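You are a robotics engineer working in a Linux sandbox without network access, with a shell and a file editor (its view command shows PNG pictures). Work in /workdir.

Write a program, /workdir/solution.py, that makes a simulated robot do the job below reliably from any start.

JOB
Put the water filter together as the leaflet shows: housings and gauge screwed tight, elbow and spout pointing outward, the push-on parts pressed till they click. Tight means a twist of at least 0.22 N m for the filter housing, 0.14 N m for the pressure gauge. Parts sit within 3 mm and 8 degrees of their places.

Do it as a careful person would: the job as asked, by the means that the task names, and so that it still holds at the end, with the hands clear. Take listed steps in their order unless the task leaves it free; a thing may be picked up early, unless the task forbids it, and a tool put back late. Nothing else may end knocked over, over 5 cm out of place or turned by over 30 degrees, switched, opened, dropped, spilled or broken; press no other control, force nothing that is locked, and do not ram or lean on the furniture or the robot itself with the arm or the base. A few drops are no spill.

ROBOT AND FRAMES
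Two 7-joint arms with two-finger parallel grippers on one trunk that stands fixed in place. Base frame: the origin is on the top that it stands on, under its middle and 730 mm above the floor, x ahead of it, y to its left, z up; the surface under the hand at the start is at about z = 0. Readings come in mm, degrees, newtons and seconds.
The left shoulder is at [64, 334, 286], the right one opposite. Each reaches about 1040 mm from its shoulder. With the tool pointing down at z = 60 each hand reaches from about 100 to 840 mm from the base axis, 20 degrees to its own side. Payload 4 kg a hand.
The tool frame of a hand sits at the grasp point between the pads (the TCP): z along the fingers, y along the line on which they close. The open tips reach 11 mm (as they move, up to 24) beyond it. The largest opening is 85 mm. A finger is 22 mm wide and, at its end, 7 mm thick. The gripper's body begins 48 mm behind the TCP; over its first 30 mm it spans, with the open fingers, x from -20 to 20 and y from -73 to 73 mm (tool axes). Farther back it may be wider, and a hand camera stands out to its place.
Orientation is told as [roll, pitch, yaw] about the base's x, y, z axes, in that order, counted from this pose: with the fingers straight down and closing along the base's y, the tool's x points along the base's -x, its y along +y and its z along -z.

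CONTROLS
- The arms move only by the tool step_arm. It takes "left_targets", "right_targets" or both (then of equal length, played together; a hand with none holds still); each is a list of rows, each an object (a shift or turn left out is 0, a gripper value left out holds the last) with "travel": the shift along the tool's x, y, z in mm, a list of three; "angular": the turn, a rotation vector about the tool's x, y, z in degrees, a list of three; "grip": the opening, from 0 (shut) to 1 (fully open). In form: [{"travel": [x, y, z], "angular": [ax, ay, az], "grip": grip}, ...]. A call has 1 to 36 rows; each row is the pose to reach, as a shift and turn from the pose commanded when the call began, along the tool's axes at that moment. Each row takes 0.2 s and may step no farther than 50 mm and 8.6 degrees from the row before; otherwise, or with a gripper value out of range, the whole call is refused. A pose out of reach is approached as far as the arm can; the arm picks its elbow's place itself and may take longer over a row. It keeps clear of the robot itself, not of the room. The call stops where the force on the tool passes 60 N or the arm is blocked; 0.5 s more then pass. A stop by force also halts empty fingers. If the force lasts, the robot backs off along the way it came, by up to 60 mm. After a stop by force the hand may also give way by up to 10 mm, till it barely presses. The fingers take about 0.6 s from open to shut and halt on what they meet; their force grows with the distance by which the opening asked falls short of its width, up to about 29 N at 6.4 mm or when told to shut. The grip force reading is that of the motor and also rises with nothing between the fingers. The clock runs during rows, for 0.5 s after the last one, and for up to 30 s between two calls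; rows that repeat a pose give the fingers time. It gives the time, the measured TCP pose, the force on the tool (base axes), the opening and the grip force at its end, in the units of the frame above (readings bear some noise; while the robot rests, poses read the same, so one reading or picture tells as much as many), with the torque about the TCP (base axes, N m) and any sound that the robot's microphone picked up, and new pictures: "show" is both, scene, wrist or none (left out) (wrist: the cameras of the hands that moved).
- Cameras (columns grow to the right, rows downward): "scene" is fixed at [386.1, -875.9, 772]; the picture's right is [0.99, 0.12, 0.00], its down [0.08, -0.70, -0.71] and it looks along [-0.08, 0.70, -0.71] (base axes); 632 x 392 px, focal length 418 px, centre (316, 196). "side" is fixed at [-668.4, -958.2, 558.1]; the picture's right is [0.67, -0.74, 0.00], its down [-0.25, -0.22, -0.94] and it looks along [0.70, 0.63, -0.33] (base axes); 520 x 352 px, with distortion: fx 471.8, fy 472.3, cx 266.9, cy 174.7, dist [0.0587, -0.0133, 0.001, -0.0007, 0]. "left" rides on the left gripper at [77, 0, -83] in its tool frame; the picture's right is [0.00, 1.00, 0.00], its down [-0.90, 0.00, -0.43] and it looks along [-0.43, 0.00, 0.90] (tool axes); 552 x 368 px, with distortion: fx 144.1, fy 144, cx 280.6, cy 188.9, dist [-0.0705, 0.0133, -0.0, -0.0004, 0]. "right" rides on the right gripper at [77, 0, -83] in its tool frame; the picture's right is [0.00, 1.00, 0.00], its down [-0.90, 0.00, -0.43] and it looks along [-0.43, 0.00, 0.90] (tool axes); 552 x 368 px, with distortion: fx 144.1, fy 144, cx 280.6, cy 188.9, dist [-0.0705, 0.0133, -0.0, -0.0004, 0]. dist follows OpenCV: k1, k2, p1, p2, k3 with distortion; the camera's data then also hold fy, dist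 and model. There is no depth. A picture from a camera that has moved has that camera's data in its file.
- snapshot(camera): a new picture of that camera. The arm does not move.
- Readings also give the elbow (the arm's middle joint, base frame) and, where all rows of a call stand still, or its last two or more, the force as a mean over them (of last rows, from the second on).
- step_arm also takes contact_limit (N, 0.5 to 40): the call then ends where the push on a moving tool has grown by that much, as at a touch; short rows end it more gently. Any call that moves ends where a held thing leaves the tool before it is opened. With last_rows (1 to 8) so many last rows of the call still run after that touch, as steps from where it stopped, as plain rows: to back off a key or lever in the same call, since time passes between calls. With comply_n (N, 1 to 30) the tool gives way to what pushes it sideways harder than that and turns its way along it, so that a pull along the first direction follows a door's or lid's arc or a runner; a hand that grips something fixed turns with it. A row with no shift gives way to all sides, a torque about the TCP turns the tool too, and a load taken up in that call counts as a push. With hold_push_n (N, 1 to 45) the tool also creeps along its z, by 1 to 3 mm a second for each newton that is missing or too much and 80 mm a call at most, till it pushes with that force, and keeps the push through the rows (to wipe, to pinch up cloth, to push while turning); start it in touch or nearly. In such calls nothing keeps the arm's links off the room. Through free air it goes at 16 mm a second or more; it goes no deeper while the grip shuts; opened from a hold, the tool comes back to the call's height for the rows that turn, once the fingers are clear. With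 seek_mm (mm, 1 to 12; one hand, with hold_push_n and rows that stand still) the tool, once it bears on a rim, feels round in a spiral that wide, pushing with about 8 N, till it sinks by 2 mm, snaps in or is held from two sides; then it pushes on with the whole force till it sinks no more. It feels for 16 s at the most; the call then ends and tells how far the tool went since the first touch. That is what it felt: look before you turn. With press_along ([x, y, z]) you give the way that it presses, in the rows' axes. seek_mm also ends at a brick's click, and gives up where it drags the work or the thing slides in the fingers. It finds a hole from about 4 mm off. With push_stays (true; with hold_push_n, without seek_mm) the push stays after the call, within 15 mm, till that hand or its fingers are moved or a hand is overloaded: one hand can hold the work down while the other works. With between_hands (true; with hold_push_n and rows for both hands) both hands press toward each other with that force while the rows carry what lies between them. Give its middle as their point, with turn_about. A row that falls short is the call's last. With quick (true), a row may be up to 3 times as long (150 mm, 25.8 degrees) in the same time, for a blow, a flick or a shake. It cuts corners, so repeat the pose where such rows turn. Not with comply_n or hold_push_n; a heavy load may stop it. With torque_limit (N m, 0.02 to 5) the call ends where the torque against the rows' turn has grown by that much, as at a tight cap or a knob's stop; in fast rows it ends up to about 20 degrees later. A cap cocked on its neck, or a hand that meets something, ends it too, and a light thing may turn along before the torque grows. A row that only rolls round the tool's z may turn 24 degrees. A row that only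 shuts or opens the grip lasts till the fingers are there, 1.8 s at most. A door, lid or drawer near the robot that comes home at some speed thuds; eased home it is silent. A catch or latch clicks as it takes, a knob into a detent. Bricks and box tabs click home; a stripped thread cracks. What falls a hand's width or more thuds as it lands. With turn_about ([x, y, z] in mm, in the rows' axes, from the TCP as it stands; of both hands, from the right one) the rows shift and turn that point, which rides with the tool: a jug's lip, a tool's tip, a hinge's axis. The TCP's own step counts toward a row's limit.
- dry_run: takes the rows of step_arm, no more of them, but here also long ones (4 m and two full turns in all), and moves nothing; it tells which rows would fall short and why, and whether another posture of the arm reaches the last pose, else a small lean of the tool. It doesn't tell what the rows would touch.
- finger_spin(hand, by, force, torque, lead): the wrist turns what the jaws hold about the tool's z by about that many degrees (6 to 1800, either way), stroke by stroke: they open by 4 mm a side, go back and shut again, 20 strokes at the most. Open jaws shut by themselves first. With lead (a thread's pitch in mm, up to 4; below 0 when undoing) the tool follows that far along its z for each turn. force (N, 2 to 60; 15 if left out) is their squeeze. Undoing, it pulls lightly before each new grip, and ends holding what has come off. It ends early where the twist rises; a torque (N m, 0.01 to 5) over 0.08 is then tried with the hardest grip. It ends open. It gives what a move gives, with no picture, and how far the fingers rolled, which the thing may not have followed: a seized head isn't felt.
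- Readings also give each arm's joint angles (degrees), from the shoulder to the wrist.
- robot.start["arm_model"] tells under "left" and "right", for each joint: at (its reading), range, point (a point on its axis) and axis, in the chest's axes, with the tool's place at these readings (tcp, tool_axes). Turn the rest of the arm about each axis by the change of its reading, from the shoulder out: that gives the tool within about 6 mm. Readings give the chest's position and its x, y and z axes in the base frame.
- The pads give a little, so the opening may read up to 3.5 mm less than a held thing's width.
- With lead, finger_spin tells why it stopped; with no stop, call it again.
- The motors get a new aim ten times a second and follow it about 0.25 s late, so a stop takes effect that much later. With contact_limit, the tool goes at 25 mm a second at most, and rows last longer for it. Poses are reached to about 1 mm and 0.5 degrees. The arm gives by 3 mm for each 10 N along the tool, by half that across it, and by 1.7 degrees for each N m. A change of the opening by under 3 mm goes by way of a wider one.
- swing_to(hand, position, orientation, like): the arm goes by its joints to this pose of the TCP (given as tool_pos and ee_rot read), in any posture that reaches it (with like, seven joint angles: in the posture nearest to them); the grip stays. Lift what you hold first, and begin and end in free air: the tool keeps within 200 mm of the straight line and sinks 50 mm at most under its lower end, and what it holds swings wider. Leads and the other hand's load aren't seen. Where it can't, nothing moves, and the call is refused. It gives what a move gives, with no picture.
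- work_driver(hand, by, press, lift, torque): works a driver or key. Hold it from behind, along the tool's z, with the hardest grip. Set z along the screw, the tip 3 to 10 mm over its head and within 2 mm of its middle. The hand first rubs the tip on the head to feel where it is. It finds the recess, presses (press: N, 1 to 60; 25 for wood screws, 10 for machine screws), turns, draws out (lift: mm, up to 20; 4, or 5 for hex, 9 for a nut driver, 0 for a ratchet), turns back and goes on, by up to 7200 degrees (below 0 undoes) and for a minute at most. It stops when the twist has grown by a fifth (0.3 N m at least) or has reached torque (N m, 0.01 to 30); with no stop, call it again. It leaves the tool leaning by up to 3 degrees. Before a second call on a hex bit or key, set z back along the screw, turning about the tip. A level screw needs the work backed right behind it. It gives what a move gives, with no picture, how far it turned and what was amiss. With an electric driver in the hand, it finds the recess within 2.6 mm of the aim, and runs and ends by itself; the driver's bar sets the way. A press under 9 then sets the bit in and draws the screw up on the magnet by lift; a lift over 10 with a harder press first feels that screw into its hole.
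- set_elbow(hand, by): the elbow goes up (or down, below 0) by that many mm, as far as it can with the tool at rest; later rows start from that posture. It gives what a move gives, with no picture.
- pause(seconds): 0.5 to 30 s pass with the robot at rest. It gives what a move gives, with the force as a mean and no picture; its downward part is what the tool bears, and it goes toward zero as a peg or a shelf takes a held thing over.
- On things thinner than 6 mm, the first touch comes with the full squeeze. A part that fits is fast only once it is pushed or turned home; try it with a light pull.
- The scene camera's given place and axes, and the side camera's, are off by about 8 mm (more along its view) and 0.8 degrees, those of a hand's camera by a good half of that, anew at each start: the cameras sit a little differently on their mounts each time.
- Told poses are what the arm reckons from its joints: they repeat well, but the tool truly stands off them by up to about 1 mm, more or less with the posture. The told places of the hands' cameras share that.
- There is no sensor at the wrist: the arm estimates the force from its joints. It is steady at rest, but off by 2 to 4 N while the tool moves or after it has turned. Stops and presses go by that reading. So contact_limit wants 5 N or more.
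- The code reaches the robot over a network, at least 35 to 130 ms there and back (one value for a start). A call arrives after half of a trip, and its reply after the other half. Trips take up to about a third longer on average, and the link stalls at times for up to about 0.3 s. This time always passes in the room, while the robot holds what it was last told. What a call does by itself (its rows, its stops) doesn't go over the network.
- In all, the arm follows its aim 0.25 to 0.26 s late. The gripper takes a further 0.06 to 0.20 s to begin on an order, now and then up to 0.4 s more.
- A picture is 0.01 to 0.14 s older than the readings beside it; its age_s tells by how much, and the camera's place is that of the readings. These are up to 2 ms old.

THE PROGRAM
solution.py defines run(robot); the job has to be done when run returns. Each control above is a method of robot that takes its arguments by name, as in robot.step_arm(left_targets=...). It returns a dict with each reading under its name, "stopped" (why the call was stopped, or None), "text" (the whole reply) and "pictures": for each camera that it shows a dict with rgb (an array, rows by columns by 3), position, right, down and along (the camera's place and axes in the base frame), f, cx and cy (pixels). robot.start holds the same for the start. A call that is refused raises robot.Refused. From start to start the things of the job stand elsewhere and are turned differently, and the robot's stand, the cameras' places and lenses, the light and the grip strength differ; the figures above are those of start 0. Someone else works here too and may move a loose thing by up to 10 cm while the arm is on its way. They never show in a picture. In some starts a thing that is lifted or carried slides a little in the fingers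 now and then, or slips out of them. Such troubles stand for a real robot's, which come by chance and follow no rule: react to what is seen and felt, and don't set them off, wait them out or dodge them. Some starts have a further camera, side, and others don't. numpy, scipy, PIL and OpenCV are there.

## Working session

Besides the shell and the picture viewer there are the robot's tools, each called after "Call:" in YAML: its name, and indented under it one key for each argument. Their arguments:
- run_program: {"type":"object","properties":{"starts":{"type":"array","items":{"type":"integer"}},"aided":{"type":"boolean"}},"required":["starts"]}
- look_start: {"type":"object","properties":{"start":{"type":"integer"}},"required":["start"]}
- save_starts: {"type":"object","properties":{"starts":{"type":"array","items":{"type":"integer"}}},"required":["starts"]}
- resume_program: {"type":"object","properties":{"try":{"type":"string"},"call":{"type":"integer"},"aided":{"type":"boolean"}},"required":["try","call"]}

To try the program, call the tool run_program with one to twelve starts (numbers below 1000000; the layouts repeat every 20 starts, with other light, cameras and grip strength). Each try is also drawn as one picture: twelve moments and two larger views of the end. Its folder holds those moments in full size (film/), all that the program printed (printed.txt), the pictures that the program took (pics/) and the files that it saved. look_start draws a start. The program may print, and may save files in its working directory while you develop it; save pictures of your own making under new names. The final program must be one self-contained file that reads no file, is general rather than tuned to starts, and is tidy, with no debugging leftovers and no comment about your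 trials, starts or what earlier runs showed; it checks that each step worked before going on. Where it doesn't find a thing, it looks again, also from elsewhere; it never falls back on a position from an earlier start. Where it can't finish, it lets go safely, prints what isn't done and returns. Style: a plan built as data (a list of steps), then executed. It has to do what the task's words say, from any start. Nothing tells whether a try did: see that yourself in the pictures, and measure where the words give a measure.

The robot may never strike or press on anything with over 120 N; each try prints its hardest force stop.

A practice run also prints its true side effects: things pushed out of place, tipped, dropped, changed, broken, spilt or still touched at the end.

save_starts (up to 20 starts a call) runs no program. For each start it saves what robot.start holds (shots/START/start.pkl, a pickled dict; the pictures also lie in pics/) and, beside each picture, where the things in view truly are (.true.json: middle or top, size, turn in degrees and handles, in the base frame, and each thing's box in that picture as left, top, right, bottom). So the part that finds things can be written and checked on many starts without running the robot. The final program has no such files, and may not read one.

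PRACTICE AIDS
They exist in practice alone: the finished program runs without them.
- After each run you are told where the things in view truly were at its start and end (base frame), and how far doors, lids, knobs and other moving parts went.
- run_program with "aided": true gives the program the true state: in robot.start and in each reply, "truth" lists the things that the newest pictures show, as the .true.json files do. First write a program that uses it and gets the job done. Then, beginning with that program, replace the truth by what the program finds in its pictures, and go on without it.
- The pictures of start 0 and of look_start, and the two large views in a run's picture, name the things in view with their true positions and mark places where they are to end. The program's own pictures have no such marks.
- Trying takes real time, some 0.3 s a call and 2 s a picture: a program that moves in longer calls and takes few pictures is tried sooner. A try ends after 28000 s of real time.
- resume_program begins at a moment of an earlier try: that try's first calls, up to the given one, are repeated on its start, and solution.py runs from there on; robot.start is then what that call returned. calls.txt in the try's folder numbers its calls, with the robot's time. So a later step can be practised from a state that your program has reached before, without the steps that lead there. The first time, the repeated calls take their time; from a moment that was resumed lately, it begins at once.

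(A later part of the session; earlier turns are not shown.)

```bash
cd /workdir && cat src/40_table.py src/45_finding.py src/50_arms.py src/60_grasps.py
```

```text
# ---------------------------------------------------------------- the table

def learn_colours(views, base):
    """Takes a camera's white from the base's plate and its wood colour from the table around it."""
    def tones_at(points):
        seen = [(view, view.project(carry(base, points))) for view in views]
        return np.vstack([sample(view.tones(), pixels)[view.shows(pixels)] for view, pixels in seen])

    camera = views[0].camera
    plate = tones_at(lattice(range(-125, 126, 5), range(-60, 61, 5), [PLATE]).reshape(-1, 3))
    around = lattice(range(-260, 261, 8), range(-200, 201, 8), [0]).reshape(-1, 3)
    camera.white = np.median(plate[plate[:, 0] >= np.percentile(plate[:, 0], 40)], 0)
    camera.wood = np.median(tones_at(around[(abs(around[:, :2]) > (160, 95)).any(1)]), 0) - camera.white


def bare_wood(view):
    """1 where a picture shows the table's wood."""
    colour, wood = (view.tones() - view.camera.white)[..., 1:], view.camera.wood[1:]
    along, across = colour @ wood / (wood @ wood), colour @ (-wood[1], wood[0]) / (wood @ wood)
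    return cv2.medianBlur(((along > 0.5) & (along < 1.7) & (abs(across) < 0.25)).astype(np.float32), 5)


class Table:
    """A map of the table that tells for each cell how high a thing on it may be."""
    CELL, UNKNOWN = 10, 200

    def __init__(self):
        self.grid = lattice(range(-350, 1050, self.CELL), range(-1300, 1300, self.CELL), [0])[:, :, 0]
        self.heights = np.full(self.grid.shape[:2], self.UNKNOWN, np.float32)

    def at(self, layer, points):
        """The values of a map layer under points."""
        cells = np.round((points[..., :2] - self.grid[0, 0, :2]) / self.CELL).astype(int)
        cells = np.clip(cells, 0, np.array(layer.shape) - 1)
        return layer[cells[..., 0], cells[..., 1]]

    def distance(self, point):
        return np.linalg.norm(self.grid[..., :2] - point[:2], axis=2)

    def clearance(self, shapes):
        return clearance(shapes, self.grid.reshape(-1, 3)).reshape(self.heights.shape)

    def sight(self, view, height, steepness):
        """1 where a view shows the cells from well above, fading to 0 at that slope of its rays."""
        points = self.grid + height * UP
        ray = view.pose[:3, 3] - points
        slope = np.hypot(ray[..., 0], ray[..., 1]) / np.maximum(ray[..., 2], 1)
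        return view.shows(view.project(points)) * np.clip(2 * (steepness - slope), 0, 1)

    def take_in(self, view):
        """The air is free wherever the wood shows through it."""
        wood = bare_wood(view)
        for height in range(0, self.UNKNOWN, 25):
            free = (sample(wood, view.project(self.grid + height * UP)) > 0.9) & (self.sight(view, height, 2) > 0)
            self.heights[free] = np.minimum(self.heights[free], height)

    def margin(self):
        """How far each cell lies inside the open table; small things on it don't count."""
        patches, _ = ndimage.label(ndimage.binary_opening(self.heights == 0, np.ones((3, 3))))
        top = patches == 1 + np.bincount(patches.ravel(), minlength=2)[1:].argmax()
        top = ndimage.binary_fill_holes(ndimage.binary_closing(top, iterations=3))
        return ndimage.distance_transform_edt(top) * self.CELL


# ---------------------------------------------------------------- finding parts

# Ranges of a pixel's tones: its brightness beside that of the wood around, red over green, green over blue.
COLOURS = {"white": ((0.16, 9), (-0.06, 0.06), (-0.06, 0.08)),
           "grey": ((-0.25, 0.18), (-0.08, 0.03), (-0.1, 0.04)),
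           "chrome": ((-9, 9), (-0.06, 0.07), (-0.08, 0.11)),
           "cream": ((-0.25, 9), (0, 0.11), (0, 0.17)),
           "black": ((-9, -0.5), (-0.06, 0.15), (-0.1, 0.22)),
           "blue": ((-9, 0.1), (-9, -0.04), (-9, -0.15)),
           "green": ((-9, 0.1), (-9, -0.15), (0.12, 9)),
           "red": ((-9, 9), (0.38, 9), (-0.1, 0.25)),
           "yellow": ((-0.1, 9), (0, 0.28), (0.48, 9)),
           "brass": ((-9, 9), (0.08, 0.45), (0.52, 9))}


def per_view(function):
    """Keeps what a function has worked out from a view."""
    def remembered(view, *details):
        if (function, details) not in view.memory:
            view.memory[function, details] = function(view, *details)
        return view.memory[function, details]
    return remembered


@per_view
def shades(view):
    tones = (view.tones() - view.camera.white).astype(np.float32)
    wood = bare_wood(view) * view.open + 1e-4
    tones[..., 0] -= cv2.GaussianBlur(wood * tones[..., 0], (0, 0), 20) / cv2.GaussianBlur(wood, (0, 0), 20)
    return tones


@per_view
def colour_map(view, colour):
    """How well each pixel matches a colour, from 0 to 1; "cord" is any thin dark line."""
    tones = shades(view)
    if colour == "cord":
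        return np.clip(5 * cv2.morphologyEx(tones[..., 0], cv2.MORPH_BLACKHAT, np.ones((9, 9))) - 0.4, 0, 1)
    low, high = np.float32(COLOURS[colour]).T
    return np.clip(1 + (np.minimum(tones - low, high - tones) / np.float32([0.12, 0.04, 0.07])).min(2), 0, 1)


@per_view
def candidates(view, kind, level, cell=2.5):
    """Places at which one view shows something like the face of a part that stands on that level."""
    colour, inner, outer, height = kind.face
    eye = view.pose[:3, 3]
    reach = 1.5 * (eye[2] - level - height)
    if reach < 50:
        return []
    grid = lattice(*(eye[:2, None] + np.arange(-reach, reach, cell)), [level + height])[:, :, 0]
    pixels = view.project(grid)
    above = sample(colour_map(view, colour) * view.open, pixels)
    radius = np.linalg.norm(lattice(*[np.arange(-40, 41, cell)] * 2), axis=2)
    face, around = (radius >= inner) & (radius <= outer), abs(radius - outer - 7) < 3
    score = cv2.filter2D(above, -1, face / face.sum() - around / around.sum())
    peaks = (score > 0.4) & (score == ndimage.maximum_filter(score, 11))
    return list(grid[peaks] - height * UP)


def likeness(view, kind, places, others):
    """For each place: how well its colours match a part's, and how good the view of it is."""
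    def share(colour, offsets):
        points = places[:, None] + offsets
        pixels = view.project(points)
        shown = view.shows(pixels)
        for shapes, pose in others:
            shown &= ~hidden(shapes, eye, points.reshape(-1, 3), pose).reshape(shown.shape)
        return (sample(colour_map(view, colour), pixels) * shown).sum(1) / np.maximum(shown.sum(1), 1), shown.mean(1)

    colour, inner, outer, height = kind.face
    eye, ring = view.pose[:3, 3], circle(12)[0]
    face, shown = share(colour, ring * (inner + (outer - inner) * np.tile([[0.35], [0.65]], (6, 1))) + height * UP)
    around, _ = share(colour, ring * (outer + 6) + height * UP)
    ray = eye - places - height * UP
    steep = np.clip(2 * (1.6 - np.hypot(ray[:, 0], ray[:, 1]) / np.maximum(ray[:, 2], 1)), 0, 1)
    return np.maximum(face - 0.7 * around, 0), shown ** 2 * steep * np.minimum(320 / np.linalg.norm(ray, axis=1), 1)


def flank_match(views, kind, place):
    """How well the side of a part at that place has the colour of its kind."""
    matches, weights = [0], [0.2]
    for view in views:
        ray = view.pose[:3, 3] - place - 50 * UP
        pixels = view.project(place + kind.radius * unit(ray * (1, 1, 0)) + np.outer((30, 45, 60), UP))
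        matches.append(sample(colour_map(view, kind.flank), pixels).mean())
        weights.append(view.shows(pixels).all() * np.clip(4 * (np.hypot(*ray[:2]) - 35) / ray[2], 0, 1))
    return np.average(matches, weights=weights)


def arm_match(views, kind, pose):
    """How well a part's arm, at this pose, stands out from the wood."""
    points = carry(pose, lattice(np.linspace(kind.radius + 5, kind.arm - 5, 8), (-11, 0, 11), [kind.height - 9.5]))
    return np.mean([sample(colour_map(view, "chrome") * view.open, view.project(points[:, :, 0])) @ (-0.3, 1, -0.3)
                    for view in views]) if kind.arm else 0


def fit_standing(views, kind, pose, others=()):
    """Fits an upright part near a pose, trying its headings."""
    if kind.period:
        turned = [pose @ turn(z=yaw) for yaw in range(0, kind.period, 5 if kind.arm else 10)]
        turned.sort(key=lambda guess: -arm_match(views, kind, guess))
        tries = [fit(views, kind.shapes, guess, (3, 3, 0, 0, 0, 4), (3, 2), others) for guess in turned[:9]]
        pose = max(tries, key=lambda found: found[1] + 0.3 * arm_match(views, kind, found[0]))[0]
    return fit(views, kind.shapes, pose, (4, 4, 0, 0, 0, 6 * bool(kind.period)), (3, 2, 2), others)


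def sightings(views, kind, level, allowed, others):
    """Parts of a kind that the views agree on, as (belief, pose); allowed tells where they can be."""
    places = np.array([place for view in views for place in candidates(view, kind, level)]).reshape(-1, 3)
    places = places[allowed(places)]
    if not len(places):
        return []
    match, weight = np.array([likeness(view, kind, places, others) for view in views]).transpose(1, 2, 0)
    agreed = (match * weight).sum(1) / (weight.sum(1) + 0.5)
    found = []
    while agreed.max() > 0.3 and len(found) < 8:
        best = agreed.argmax()
        clear = [views[i] for i in np.argsort(-weight[best] * match[best])[:5] if weight[best, i] > 0]
        pose, support = fit_standing(clear, kind, shift(*places[best]), others)
        belief = agreed[best] * support * (flank_match(clear, kind, pose[:3, 3]) if kind.flank else 1)
        found.append((belief, pose))
        agreed[np.linalg.norm(places - places[best], axis=1) < 20] = 0
    return found


# ---------------------------------------------------------------- the arms

SHORTEST_SPAN, LONGEST_SPAN = 256, 715      # from shoulder to wrist
CLEAR_HEIGHT = 178                          # above all the parts


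class Trouble(Exception):
    """Something did not work as planned."""


def tool_pose(point, yaw, lean=0):
    """The fingers down at a point, the camera towards yaw and the wrist leaning that way."""
    return shift(*point) @ turn(z=yaw) @ turn(y=lean) @ turn(x=180)


class Hand:
    def __init__(self, robot, side):
        self.robot, self.side = robot, side
        self.sounds = Counter()
        self.held = None    # a Part, with its pose in the tool's frame
        self.note(robot.start)
        model = robot.start["arm_model"][side]
        points = np.array([*model["point"], model["tcp"]])
        self.shoulder = robot.start["chest position"] + points[0] * (1, 1, 0)
        self.upper_arm, self.forearm, self.length = np.linalg.norm(np.diff(points[1::2], axis=0), axis=1)
        self.sense = np.sign(model["axis"][0][2])
        self.camera = Camera(robot.start["pictures"][side], self.pose)

    def note(self, reply):
        pose = shift(*reply[self.side + "_tool_pos"])
        pose[:3, :3] = Rotation.from_euler("xyz", reply[self.side + "_ee_rot"], degrees=True).as_matrix()
        self.pose = pose @ FINGERS_DOWN
        self.width = reply[self.side + "_gripper_width"]
        self.sounds.update(re.findall("snap|pop|crack", str(reply.get("heard"))))
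        return reply

    def view(self, picture):
        return View(picture, self.camera, self.pose, self.width)

    def look(self):
        return self.view(self.robot.snapshot(camera=self.side)["pictures"][self.side])

    def wrist(self, pose):
        """From the shoulder to the wrist."""
        return pose[:3, 3] - self.length * pose[:3, 2] - self.shoulder

    def stance(self, pose):
        """The arm's bearing and level reach, and the tool's roll, pitch and side lean in the arm's plane."""
        x, y, _ = self.wrist(pose)
        bearing = np.degrees(np.arctan2(y, x))
        local = turn(z=-bearing) @ pose @ turn(x=180)
        pitch, aside, roll = Rotation.from_matrix(local[:3, :3]).as_euler("YXZ", degrees=True)
        return bearing, np.hypot(x, y), roll, pitch, aside

    def passes(self, wrists):
        """How near the arm comes to the other arm's column with its wrist at these offsets from the shoulder."""
        way, column = wrists[..., :2], np.array([0, -2 * self.shoulder[1]])
        along = np.clip(way @ column / ((way ** 2).sum(-1) + 1), 0, 1)
        return np.linalg.norm(way * along[..., None] - column, axis=-1)

    def reaches(self, pose):
        wrist = self.wrist(pose)
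        if not SHORTEST_SPAN < np.linalg.norm(wrist) < LONGEST_SPAN or self.passes(wrist) < 140:
            return False
        bearing, _, roll, _, aside = self.stance(pose)
        return abs(bearing) < 160 and abs(roll) + 1.5 * abs(aside) < 160

    def posture(self, pose):
        """Joint angles near those that reach a pose with the elbow up."""
        bearing, out, roll, pitch, _ = self.stance(pose)
        a, b, rise = self.upper_arm, self.forearm, self.wrist(pose)[2]
        bend = np.arccos(np.clip((out ** 2 + rise ** 2 - a * a - b * b) / (2 * a * b), -1, 1))
        lift = np.arctan2(out, rise) - np.arctan2(b * np.sin(bend), a + b * np.cos(bend))
        lift, bend = np.degrees([lift, bend])
        return [self.sense * bearing, lift, 0, bend, 0, 180 + pitch - lift - bend, self.sense * roll]

    def spot(self, bearing, out, height, roll):
        point = carry(turn(z=bearing), (out, 0, height)) + self.shoulder * (1, 1, 0)
        return tool_pose(point, bearing + roll)

    def swing(self, goal):
        angles = Rotation.from_matrix((goal @ FINGERS_DOWN)[:3, :3]).as_euler("xyz", degrees=True)
        self.note(self.robot.swing_to(hand=self.side, position=goal[:3, 3].tolist(), orientation=angles.tolist(),
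                                      like=list(map(float, self.posture(goal)))))
        self.check_load()

    def travel(self, goal):
        """Through free air, near the straight line but round the arm's own column."""
        self.rise()
        (a, out_a, roll_a, *_), (b, out_b, roll_b, *_) = self.stance(self.pose), self.stance(goal)
        heights, sweep = (self.pose[2, 3], goal[2, 3]), np.radians(abs(b - a))
        for share in np.linspace(0, 1, int(abs(b - a) / 45) + 2)[1:-1]:
            out = out_a * out_b * np.sin(sweep) / (out_a * np.sin(share * sweep) + out_b * np.sin(sweep - share * sweep))
            bearing, height, roll = np.dot([(a, b), heights, (roll_a, roll_b)], (1 - share, share))
            self.swing(self.spot(bearing, np.clip(out if sweep < 3 else 0, 260, 560), height + 15, roll))
        self.swing(goal)
        self.check_at(goal)

    def check_at(self, goal):
        if np.linalg.norm(goal[:3, 3] - self.pose[:3, 3]) > 4:
            raise Trouble(f"the {self.side} hand did not get where it was sent")

    def play(self, rows, **options):
        reply = self.note(self.robot.step_arm(**{self.side + "_targets": rows}, **options))
        self.check_load()
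        return reply

    def move(self, goal, pace=45, width=None, **options):
        """In a straight line, by pace mm a row."""
        way = inverse(self.pose) @ goal
        travel, angular = way[:3, 3], rotation_vector(way)
        count = min(int(max(np.linalg.norm(travel) / pace, np.linalg.norm(angular) / 8)) + 1, 36)
        grip = {} if width is None else {"grip": min(width / 85, 1)}
        return self.play([{"travel": (k * travel).tolist(), "angular": (k * angular).tolist(), **grip}
                          for k in np.linspace(0, 1, count + 1)[1:]], **options)

    def grip(self, width):
        self.play([{"grip": min(width / 85, 1)}])

    def press(self, force, **options):
        """Straight down."""
        return self.play([{"travel": [0, 0, 0]}] * 6, hold_push_n=force, press_along=(-self.pose[2, :3]).tolist(),
                         **options)

    def load(self):
        """The pose of the held part in the room."""
        return self.pose @ self.held.pose

    def check_load(self):
        if self.held and abs(self.width - self.held.kind.width) > 4.5:
            kind, self.held = self.held.kind, None
            raise Trouble(f"the {kind.name} is not in the fingers")

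    def rise(self):
        """Straight up, till the fingers and their load are above all the parts."""
        lowest = self.load()[2, 3] if self.held else self.pose[2, 3] - 20
        if lowest < CLEAR_HEIGHT - 5:
            self.move(shift(z=CLEAR_HEIGHT - lowest) @ self.pose)

    def perch(self):
        """A pose out of the other arm's way."""
        return self.spot(55 * np.sign(self.shoulder[1]), 250, 480, 0)

    def parked(self):
        return np.linalg.norm((self.perch() - self.pose)[:3, 3]) < 10

    def park(self):
        if not self.parked():
            self.travel(self.perch())


# ---------------------------------------------------------------- choosing grasps

LEANS = 0, 8, -8, 15, -15, 22, -22, 30, -30
YAW_STEP = 10


@dataclass(frozen=True)
class Grasp:
    """How a part sits in a hand; twist is the camera's bearing from the part's arm, if it has one."""
    hand: Hand
    lean: float
    twist: float

    def tool(self, kind, place, yaw):
        """The tool's pose on a part that stands at a place.  A leaning pad takes it nearer its low corner."""
        aside = 0.16 * self.lean
        tips = max(kind.grip, 0.4 - place[2]) + (11 - abs(aside)) * abs(np.sin(np.radians(self.lean))) * (kind.grip > 0)
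        return tool_pose(place + tips * UP, yaw, self.lean) @ shift(-aside, 0, -tip_reach(kind.width))


@dataclass
class Approach:
    """The best way to bring a grasp to a place; from that yaw the hand can turn clockwise by sweep."""
    cost: float
    yaw: float
    sweep: float = 0


def approaches(part, grasps, obstacles, unknown, play, turning=False):
    """The approach of each grasp that can reach a part, with the fingers open by play beyond it.

    unknown(points) tells which points lie in space that has not been seen to be free.
    """
    kind, place = part.kind, part.pose[:3, 3]
    near = [shape for shape in obstacles if clearance([shape], place[None])[0] < 220]
    top = place + circle(8)[0] * kind.radius + kind.height * UP

    def cost(grasp, yaw):
        hand, tool = grasp.hand, grasp.tool(kind, place, yaw)
        if not (hand.reaches(tool) and hand.reaches(shift(z=CLEAR_HEIGHT - place[2]) @ tool)):
            return np.inf
        points = carry(tool, hand_points(kind.width + play))
        room = clearance(near, points).min()
        if room < (4 if turning else 2):
            return np.inf
        blind = hidden(near, (tool @ hand.camera.mount)[:3, 3] + 30 * UP, top).mean()
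        _, _, roll, _, aside = hand.stance(tool)
        return (20 / min(room, 20) + 3 * blind + min(40 * unknown(points).mean(), 5)
                + (grasp.lean / 18) ** 2 + (aside / 20) ** 2 + (roll / 200) ** 2)

    found = {}
    for grasp in grasps:
        yaws = heading(part.pose) + grasp.twist - np.arange(0, 360, kind.period or YAW_STEP)
        costs = np.array([cost(grasp, yaw) for yaw in yaws])
        ways = [Approach(c, yaw) for c, yaw in zip(costs, yaws)]
        if turning:
            ways = [Approach(np.roll(costs, -i)[:n + 1].max() + 25 / n, yaws[i], n * YAW_STEP)
                    for i, n in product(range(len(yaws)), range(3, 25))]
        best = min(ways, key=lambda way: way.cost)
        if np.isfinite(best.cost):
            found[grasp] = best
    return found


def best_grasp(source, target):
    """The cheapest grasp that both sets of approaches have, with its cost."""
    shared = [(source[grasp].cost + target[grasp].cost, grasp) for grasp in source if grasp in target]
    return min(shared, key=lambda found: found[0], default=(np.inf, None))
```

```bash
cd /workdir && cat src/70_bench.py src/80_work.py
```

```text
# ---------------------------------------------------------------- what is on the table

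class Bench:
    """Keeps track of the base and the parts."""

    def __init__(self, robot):
        self.robot = robot
        self.hands = [Hand(robot, "left"), Hand(robot, "right")]
        self.sighted = []       # the hands whose cameras are calibrated
        self.table = Table()
        self.base = None
        self.loose, self.rack, self.done = [], [], []

    def parts(self):
        return self.loose + [Part(step.kind, step.pose(self.base)) for step in self.done]

    def missing(self):
        known = self.parts() + [hand.held for hand in self.hands if hand.held]
        return Counter(step.kind for step in PLAN) - Counter(part.kind for part in known)

    def plate(self):
        return Block((-140, -75, 0), (140, 75, PLATE), self.base)

    def obstacles(self, part):
        """What stands around a part, leaving out what it goes on."""
        shapes = [shape for other in self.parts() if other is not part for shape in other.bulk()]
        shapes += [Cylinder(23, 0, 55, self.base @ shift(*station)) for station in STATIONS]
        shapes += [Cylinder(14, 0, 54, self.base @ shift(*port)) for port in (INLET, PRESSURE, MONTH, FLOW, OUTLET)]
        shapes = [shape for shape in shapes if apart(shape.place, part.pose) > 5]
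        return shapes + FIXTURES + self.rack + [self.plate()] * int(part.pose[2, 3] < PLATE - 3)

    def screens(self, part=None):
        """What may stand in the way of a view of a part, or of the base."""
        tall = [other for other in self.parts() if other is not part and other.kind.height > 10]
        return [(FIXTURES + [shape for other in tall for shape in other.bulk()], np.eye(4))]

    def approaches(self, part, play, turning=False, grasps=None):
        if grasps is None:
            twists = (-20, 0, 20, 160, 180, 200) if part.kind.arm else (0,)
            grasps = [Grasp(*choice) for choice in product(self.sighted, LEANS, twists)]
        obstacles = self.obstacles(part)
        heights = self.table.heights * (self.table.clearance(obstacles + part.bulk() + [self.plate()]) > 20)
        heights = ndimage.grey_dilation(ndimage.grey_opening(heights, 2), 3)
        return approaches(part, grasps, obstacles, lambda points: points[:, 2] < self.table.at(heights, points),
                          play, turning)

    def send(self, hand, goal):
        for other in self.hands:
            if other is not hand:
                other.park()
        hand.travel(goal)

    def lookouts(self, hand):
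        """The cells above which a hand can hover with any roll."""
        out = self.table.distance(hand.shoulder)
        return ((out > 230) & (out < 650) & (hand.passes(self.table.grid - hand.shoulder) > 190)
                & (self.table.distance((-40, 0)) > 180) & (self.table.grid[..., 0] > 0))

    def set_up(self):
        """Finds the base, calibrates the hands' cameras on it, and then finds the parts."""
        pictures = self.robot.start["pictures"]
        views = [hand.view(pictures[hand.side]) for hand in self.hands]
        for attempt in self.base_views(views):
            self.base = find_base(attempt)
            if self.base is not None:
                break
        else:
            raise Trouble("the filter base was not found")
        for hand in sorted(self.hands, key=lambda hand: -apart(shift(*hand.shoulder), self.base)):
            views += self.calibrate(hand)
        if not self.sighted:
            raise Trouble("the hands' cameras could not be calibrated")
        self.search([view for view in views if view.camera.white is not None], self.base, 600)

    def base_views(self, first):
        """Views in which to look for the base, from further places as they are asked for."""
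        yield first
        fixed = [picture for name, picture in self.robot.start["pictures"].items() if name in ("scene", "side")]
        yield [View(picture, Camera(picture)) for picture in fixed]
        for bearing, hand in product((-35, 10, 55), self.hands):
            self.send(hand, hand.spot(bearing * np.sign(hand.shoulder[1]), 320, 340, 0))
            yield [hand.look()]

    def calibrate(self, hand):
        views = []
        aside = np.cross(UP, unit(self.base[:3, 3] - hand.shoulder * (1, 1, 0)))
        sense = np.copysign(1, hand.stance(hand.pose)[2])
        for roll, offset in ((110, 60), (0, -100), (-110, 60)):
            away = np.where(self.lookouts(hand), self.table.distance(self.base[:3, 3] + offset * aside), np.inf)
            bearing, out, *_ = hand.stance(tool_pose(self.table.grid.reshape(-1, 3)[away.argmin()], 0))
            self.send(hand, hand.spot(bearing, out, CLEAR_HEIGHT + 17, sense * roll))
            views.append(hand.look())
        base, support = calibrate(hand.camera, views, self.base)
        if support > 0.45:
            self.base = base
            self.sighted.append(hand)
            learn_colours(views, base)
        return views

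    def recognise(self, views, sure):
        """Adds the missing parts of which the views are that sure."""
        def allowed(places):
            return (self.table.at(margin, places) > 0) & (clearance(taken, places * (1, 1, 0)) > kind.radius - 4)

        margin = self.table.margin()
        for kind in KINDS:
            taken = FIXTURES + [self.plate()] + [part.bulk()[0] for part in self.loose]
            levels = (RACK_TOP, 0) if kind is RING else (0,)
            found = [sighting for level in levels if self.missing()[kind]
                     for sighting in sightings(views, kind, level, allowed, self.screens())]
            for belief, pose in sorted(found, key=lambda sighting: -sighting[0]):
                if belief > sure and self.missing()[kind] and all(apart(pose, part.pose) > 20 for part in self.loose):
                    self.loose.append(Part(kind, pose))
        rings = [part.pose for part in self.loose if part.kind is RING and part.pose[2, 3] > RACK_TOP / 2]
        if len(rings) > 1:
            along = np.degrees(np.arctan2(*(rings[1] - rings[0])[1::-1, 3]))
            self.rack = [Block((-10, -32, -RACK_TOP), (10, 32, 0), shift(*ring[:3, 3]) @ turn(z=along))
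                         for ring in rings]

    def search(self, views, centre, radius):
        """Looks around a pose from ever new places till no part is missing."""
        table, known = self.table, list(self.loose)
        for view in views:
            table.take_in(view)
        for sure in np.linspace(0.33, 0.2, 12):
            self.loose = list(known)
            self.recognise(views, sure)
            if not self.missing():
                return
            margin, away = table.margin(), table.distance(centre[:3, 3])
            seen = sum(table.sight(view, 30, 1.3) for view in views)
            wanted = (margin > 0) * np.clip((radius + 100 - away) / 250, 0, 1) * np.exp(-seen)
            gain = cv2.GaussianBlur(wanted, (0, 0), 13) * (margin > 140) * (table.distance(self.base[:3, 3]) < 430)
            for view in views:
                gain *= np.clip(table.distance(view.holder[:3, 3]) / 120, 0.1, 1)
            gains = {hand: gain * self.lookouts(hand) * (0.6 if hand.parked() else 1) for hand in self.sighted}
            hand = max(gains, key=lambda hand: gains[hand].max())
            if not gains[hand].any():
                return
            point = table.grid.reshape(-1, 3)[gains[hand].argmax()]
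            bearing, out, *_ = hand.stance(tool_pose(point, 0))
            across = np.degrees(np.arctan2(*(point - centre[:3, 3])[1::-1])) + 90
            self.send(hand, hand.spot(bearing, out, 240, wrap(across - bearing, 180)))
            views.append(hand.look())
            table.take_in(views[-1])

    def unchanged(self, view, around):
        """Whether the parts near a pose still stand where they stood; those that don't are found again."""
        gone = []
        for part in self.loose:
            match, weight = likeness(view, part.kind, part.pose[None, :3, 3], self.screens(part))
            if apart(part.pose, around) < 200 and weight > 0.6 and match < 0.15:
                gone.append(part)
        if gone:
            self.find_again(gone, view)
        return not gone

    def find_again(self, parts, view):
        self.loose = [part for part in self.loose if part not in parts]
        self.search([view], parts[0].pose, 150)

    def follow(self, part, view):
        """Measures a part anew; tells whether it is still about where it was."""
        pose, support = fit_standing([view], part.kind, part.pose, self.screens(part))
        match, _ = likeness(view, part.kind, pose[None, :3, 3], self.screens(part))
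        if support < 0.3 or match < 0.15:
            self.find_again([part], view)
            return False
        turned = wrap(heading(pose) - heading(part.pose), part.kind.period or 360)
        before, part.pose = part.pose, shift(*pose[:3, 3]) @ turn(z=heading(part.pose) + turned)
        return apart(before, pose) < 6 and abs(turned) < 12

    def follow_base(self, view, hand):
        """Measures the base anew; tells whether it is still about where it was."""
        others = self.screens() + ([(Part(hand.held.kind, hand.load()).bulk(), np.eye(4))] if hand.held else [])
        before = self.base
        pose, support = fit([view], BASE, before, (3, 3, 0, 0, 0, 1), others=others)
        if support < 0.35:
            raise Trouble("the filter base is not where it was")
        self.base = pose
        return apart(before, pose) < 6 and abs(wrap(heading(pose) - heading(before))) < 3


# ---------------------------------------------------------------- handling the parts

OPEN_TO_TAKE, OPEN_TO_LEAVE = 16, 8     # how much wider than a part the fingers open


def stopover(bench, kind, source, target=None):
    """A free spot on which to stand a part, from which it can be taken on to the target: (cost, grasp, pose)."""
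    table = bench.table
    shapes = FIXTURES + bench.rack + [bench.plate()] + [shape for part in bench.loose for shape in part.bulk()]
    room = np.minimum(table.clearance(shapes), table.margin() - 20)
    merit = np.minimum(room, 110) - 0.05 * table.distance(bench.base[:3, 3])
    for ways in filter(None, (source, target)):
        hand = min(ways, key=lambda grasp: ways[grasp].cost).hand
        merit -= 0.5 * np.maximum(abs(table.distance(hand.shoulder) - 450) - 130, 0)
    merit[room < kind.radius + 25] = -np.inf
    found = [(np.inf, None, None)]
    while len(found) < 9 and np.isfinite(merit.max()):
        point = table.grid.reshape(-1, 3)[merit.argmax()]
        merit[table.distance(point) < 70] = -np.inf
        for yaw in range(0, 360, 90) if kind.arm else (0,):
            pose = shift(*point) @ turn(z=yaw)
            ways = bench.approaches(Part(kind, pose), OPEN_TO_TAKE)
            cost, grasp = best_grasp(source, ways)
            found.append((cost + (best_grasp(ways, target)[0] if target else 0), grasp, pose))
    return min(found, key=lambda way: way[0])


def choose(bench, step):
    """The part to take for a step, the grasp and its yaw, and where to stand it first if it needs a new grip."""
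    if not any(part.kind is step.kind for part in bench.loose):
        bench.search([], bench.base, 650)
    sources = {part: bench.approaches(part, OPEN_TO_TAKE) for part in bench.loose if part.kind is step.kind}
    if not sources:
        raise Trouble(f"no {step.kind.name} was found")
    target = bench.approaches(Part(step.kind, step.pose(bench.base)), OPEN_TO_LEAVE, bool(step.thread))
    if not target:
        raise Trouble(f"the place of the {step.kind.name} is out of reach")
    routes = [(*best_grasp(source, target), None, part) for part, source in sources.items()]
    if min(route[0] for route in routes) > min(way.cost for way in target.values()) + 10:
        routes += [(*stopover(bench, step.kind, source, target), part) for part, source in sources.items()]
    cost, grasp, stand, part = min(routes, key=lambda route: route[0])
    if not np.isfinite(cost):
        raise Trouble(f"the {step.kind.name} is out of reach")
    return part, grasp, sources[part][grasp].yaw, stand


def take(bench, part, grasp, yaw):
    """Picks a part up.  It is looked at all the way down; if it has moved, this gives up and returns False."""
    hand, kind = grasp.hand, part.kind
    twist = yaw - heading(part.pose)
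    just_above = kind.height - kind.grip + 15

    def tool(above=0):
        return shift(z=above) @ grasp.tool(kind, part.pose[:3, 3], heading(part.pose) + twist)

    bench.send(hand, tool(CLEAR_HEIGHT - part.pose[2, 3]))
    view = hand.look()
    bench.table.take_in(view)
    if not (bench.unchanged(view, part.pose) and bench.follow(part, view)):
        return False
    hand.move(tool(just_above), width=kind.width + OPEN_TO_TAKE)
    hand.check_at(tool(just_above))
    if not bench.follow(part, hand.look()):
        return False
    hand.move(tool(just_above - 10))
    hand.move(tool(), pace=5, contact_limit=10)
    if not bench.follow(part, hand.look()):
        return False
    hand.check_at(tool())
    hand.grip(0)
    hand.held = Part(kind, inverse(hand.pose) @ part.pose @ turn(z=twist - grasp.twist))
    hand.held.pose[1, 3] = 0
    hand.check_load()
    bench.loose.remove(part)
    hand.rise()
    return True


def measure_load(hand, view):
    """Measures how the held part sits in the fingers; it may have slid or swung between the pads."""
    kind, pose = hand.held.kind, hand.held.pose
    level = tool_pose(carry(hand.pose, (0, 0, tip_reach(kind.width) - 8)), heading(hand.pose))
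    pivot = inverse(hand.pose) @ level

    def moved(p):
        return pivot @ nudge(p) @ inverse(pivot) @ pose

    def placed(p, view):
        return inverse(view.camera.mount) @ moved(p)

    spin = 3 * bool(kind.arm)
    firm, firm_support = align([view], kind.shapes, placed, (1, 0.5, 0.1, 0, 0.1, spin), (3, 2, 2))
    slid, slid_support = align([view], kind.shapes, placed, (4, 0.5, 4, 0, 4, spin), (9, 7, 5, 4, 3, 2, 2))
    hand.held.pose = moved(slid if slid_support > firm_support + 0.12 else firm)


def bring(bench, hand, grasp, pose, turning=False):
    """Carries the held part high above a pose; returns its approach, with the yaw as the part's on that pose."""
    way = bench.approaches(Part(hand.held.kind, pose), OPEN_TO_LEAVE, turning, [grasp]).get(grasp)
    if not way:
        raise Trouble(f"there is no room to put the {hand.held.kind.name} down")
    way.yaw -= heading(pose) + grasp.twist
    bench.send(hand, shift(z=CLEAR_HEIGHT - pose[2, 3]) @ pose @ turn(z=way.yaw) @ inverse(hand.held.pose))
    return way


def let_go(hand):
    kind, hand.held = hand.held.kind, None
    hand.grip(kind.width + OPEN_TO_LEAVE)
    hand.move(shift(z=kind.height - kind.grip + 25) @ hand.pose, pace=15)


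def stand_down(bench, hand, grasp, pose):
    """Stands the held part on the table."""
    kind = hand.held.kind
    pose = pose @ turn(z=bring(bench, hand, grasp, pose).yaw)
    measure_load(hand, hand.look())
    hand.move(shift(z=12) @ pose @ inverse(hand.held.pose))
    hand.move(shift(z=-18) @ hand.pose, pace=2, contact_limit=6)
    let_go(hand)
    bench.loose.append(Part(kind, pose))


def line_up(bench, hand, grasp, step):
    """Brings the held part just above its place on the base, by sight; returns the approach."""
    def tool(height):
        return step.pose(bench.base, height) @ turn(z=way.yaw) @ inverse(hand.held.pose)

    for _ in range(3):
        way = bring(bench, hand, grasp, step.pose(bench.base), bool(step.thread))
        for above in (12, 4, 4, 4):
            view = hand.look()
            measure_load(hand, view)
            if not bench.follow_base(view, hand):
                break
            close = above < 12 and apart(hand.load(), step.pose(bench.base)) < 2.5
            hand.move(tool(step.mouth + above))
            hand.check_at(tool(step.mouth + above))
            if close:
                return way
    raise Trouble(f"the {step.kind.name} could not be lined up")


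def put_on(hand, step):
    """Lowers the held part to its seat, or to the start of its thread, feeling for the way in where it catches."""
    rest = step.seat + (step.thread[0] * step.thread[1] if step.thread else 0)

    def gap():
        return hand.load()[2, 3] - rest

    slack = 7 if step.kind is RING else 3.5    # the finger tips reach below a ring
    for _ in range(3):
        hand.move(shift(z=-gap() - 2) @ hand.pose, pace=3, contact_limit=6)
        hand.press(7)
        if gap() > slack or step.thread:
            hand.press(8, seek_mm=5)
        if gap() < slack:
            return
    raise Trouble(f"the {step.kind.name} does not go on")


def click_home(hand, step):
    for force in (12, 20):
        hand.press(force)
        if hand.sounds["snap"] > hand.sounds["pop"]:
            return
    print("NO CLICK", step.kind.name, hand.sounds)


def stroke(hand, axis, angle, sink, **options):
    """Turns the hand clockwise about an upright axis while it sinks; returns how far it turned, and if it was stopped."""
    start = hand.pose
    down, about = -start[2, :3], carry(inverse(start), axis)
    pace = 8
    if tilt(start @ FINGERS_DOWN) < 2:
        down, about, pace = UP, np.zeros(3), 16 if angle > 0 else 24
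    rows = [{"travel": (k * sink * down).tolist(), "angular": (k * angle * down).tolist()}
            for k in np.linspace(0, 1, int(abs(angle) / pace) + 2)[1:]]
    stopped = hand.play(rows, turn_about=about.tolist(), **options)["stopped"]
    return angle / 2 + wrap(heading(start) - heading(hand.pose) - angle / 2), bool(stopped)


def screw_tight(hand, step, sweep):
    """Turns the held part down its thread, stroke by stroke, till the twist stops the hand twice running."""
    pitch, turns, torque = step.thread
    held, first, axis = hand.held, hand.pose, hand.load()[:3, 3]
    total, stops = 0, 0
    while total < 360 * turns + 540:
        turned, stopped = stroke(hand, axis, sweep, pitch * sweep / 360, torque_limit=torque)
        total += turned
        stops = stops * (turned < 30) + 1 if stopped else 0
        if stops == 2:
            if total < 360 * (turns - 1.5) or hand.sounds["crack"]:
                break
            return
        hand.held = None
        hand.grip(step.kind.width + OPEN_TO_LEAVE)
        if stopped and turned < sweep - 35:
            turned = 0
        stroke(hand, axis, -turned, 0)
        hand.move(shift(z=-pitch * min(total / 360, turns)) @ first)
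        hand.held = held
        hand.grip(0)
    raise Trouble(f"the {step.kind.name} does not screw tight")


def check_seated(bench, hand, step):
    view = hand.look()
    pose, support = fit([view], step.kind.shapes, step.pose(bench.base), (2, 2, 0, 0, 0, 4 * bool(step.kind.arm)),
                        (3, 2, 2), bench.screens() + [(BASE, bench.base)])
    if support < 0.3 or apart(pose, step.pose(bench.base)) > 3:
        print("NOT SEATED", step.kind.name)


def carry_out(bench, step):
    """Takes a part, with a new grip on the way if need be, and fits it."""
    for _ in range(8):
        part, grasp, yaw, stand = choose(bench, step)
        if take(bench, part, grasp, yaw):
            if stand is None:
                break
            stand_down(bench, grasp.hand, grasp, stand)
    else:
        raise Trouble(f"the {step.kind.name} could not be picked up")
    hand = grasp.hand
    way = line_up(bench, hand, grasp, step)
    hand.sounds.clear()
    put_on(hand, step)
    if step.thread:
        screw_tight(hand, step, way.sweep)
    else:
        if step.clicks:
            click_home(hand, step)
        hand.press(3)
    let_go(hand)
    check_seated(bench, hand, step)


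def run(robot):
    bench = Bench(robot)
    try:
        bench.set_up()
        for step in PLAN[len(bench.done):]:
            carry_out(bench, step)
            bench.done.append(step)
    except (Trouble, robot.Refused) as trouble:
        print("Stopped:", trouble)
    for hand in bench.hands:
        hand.park()
```

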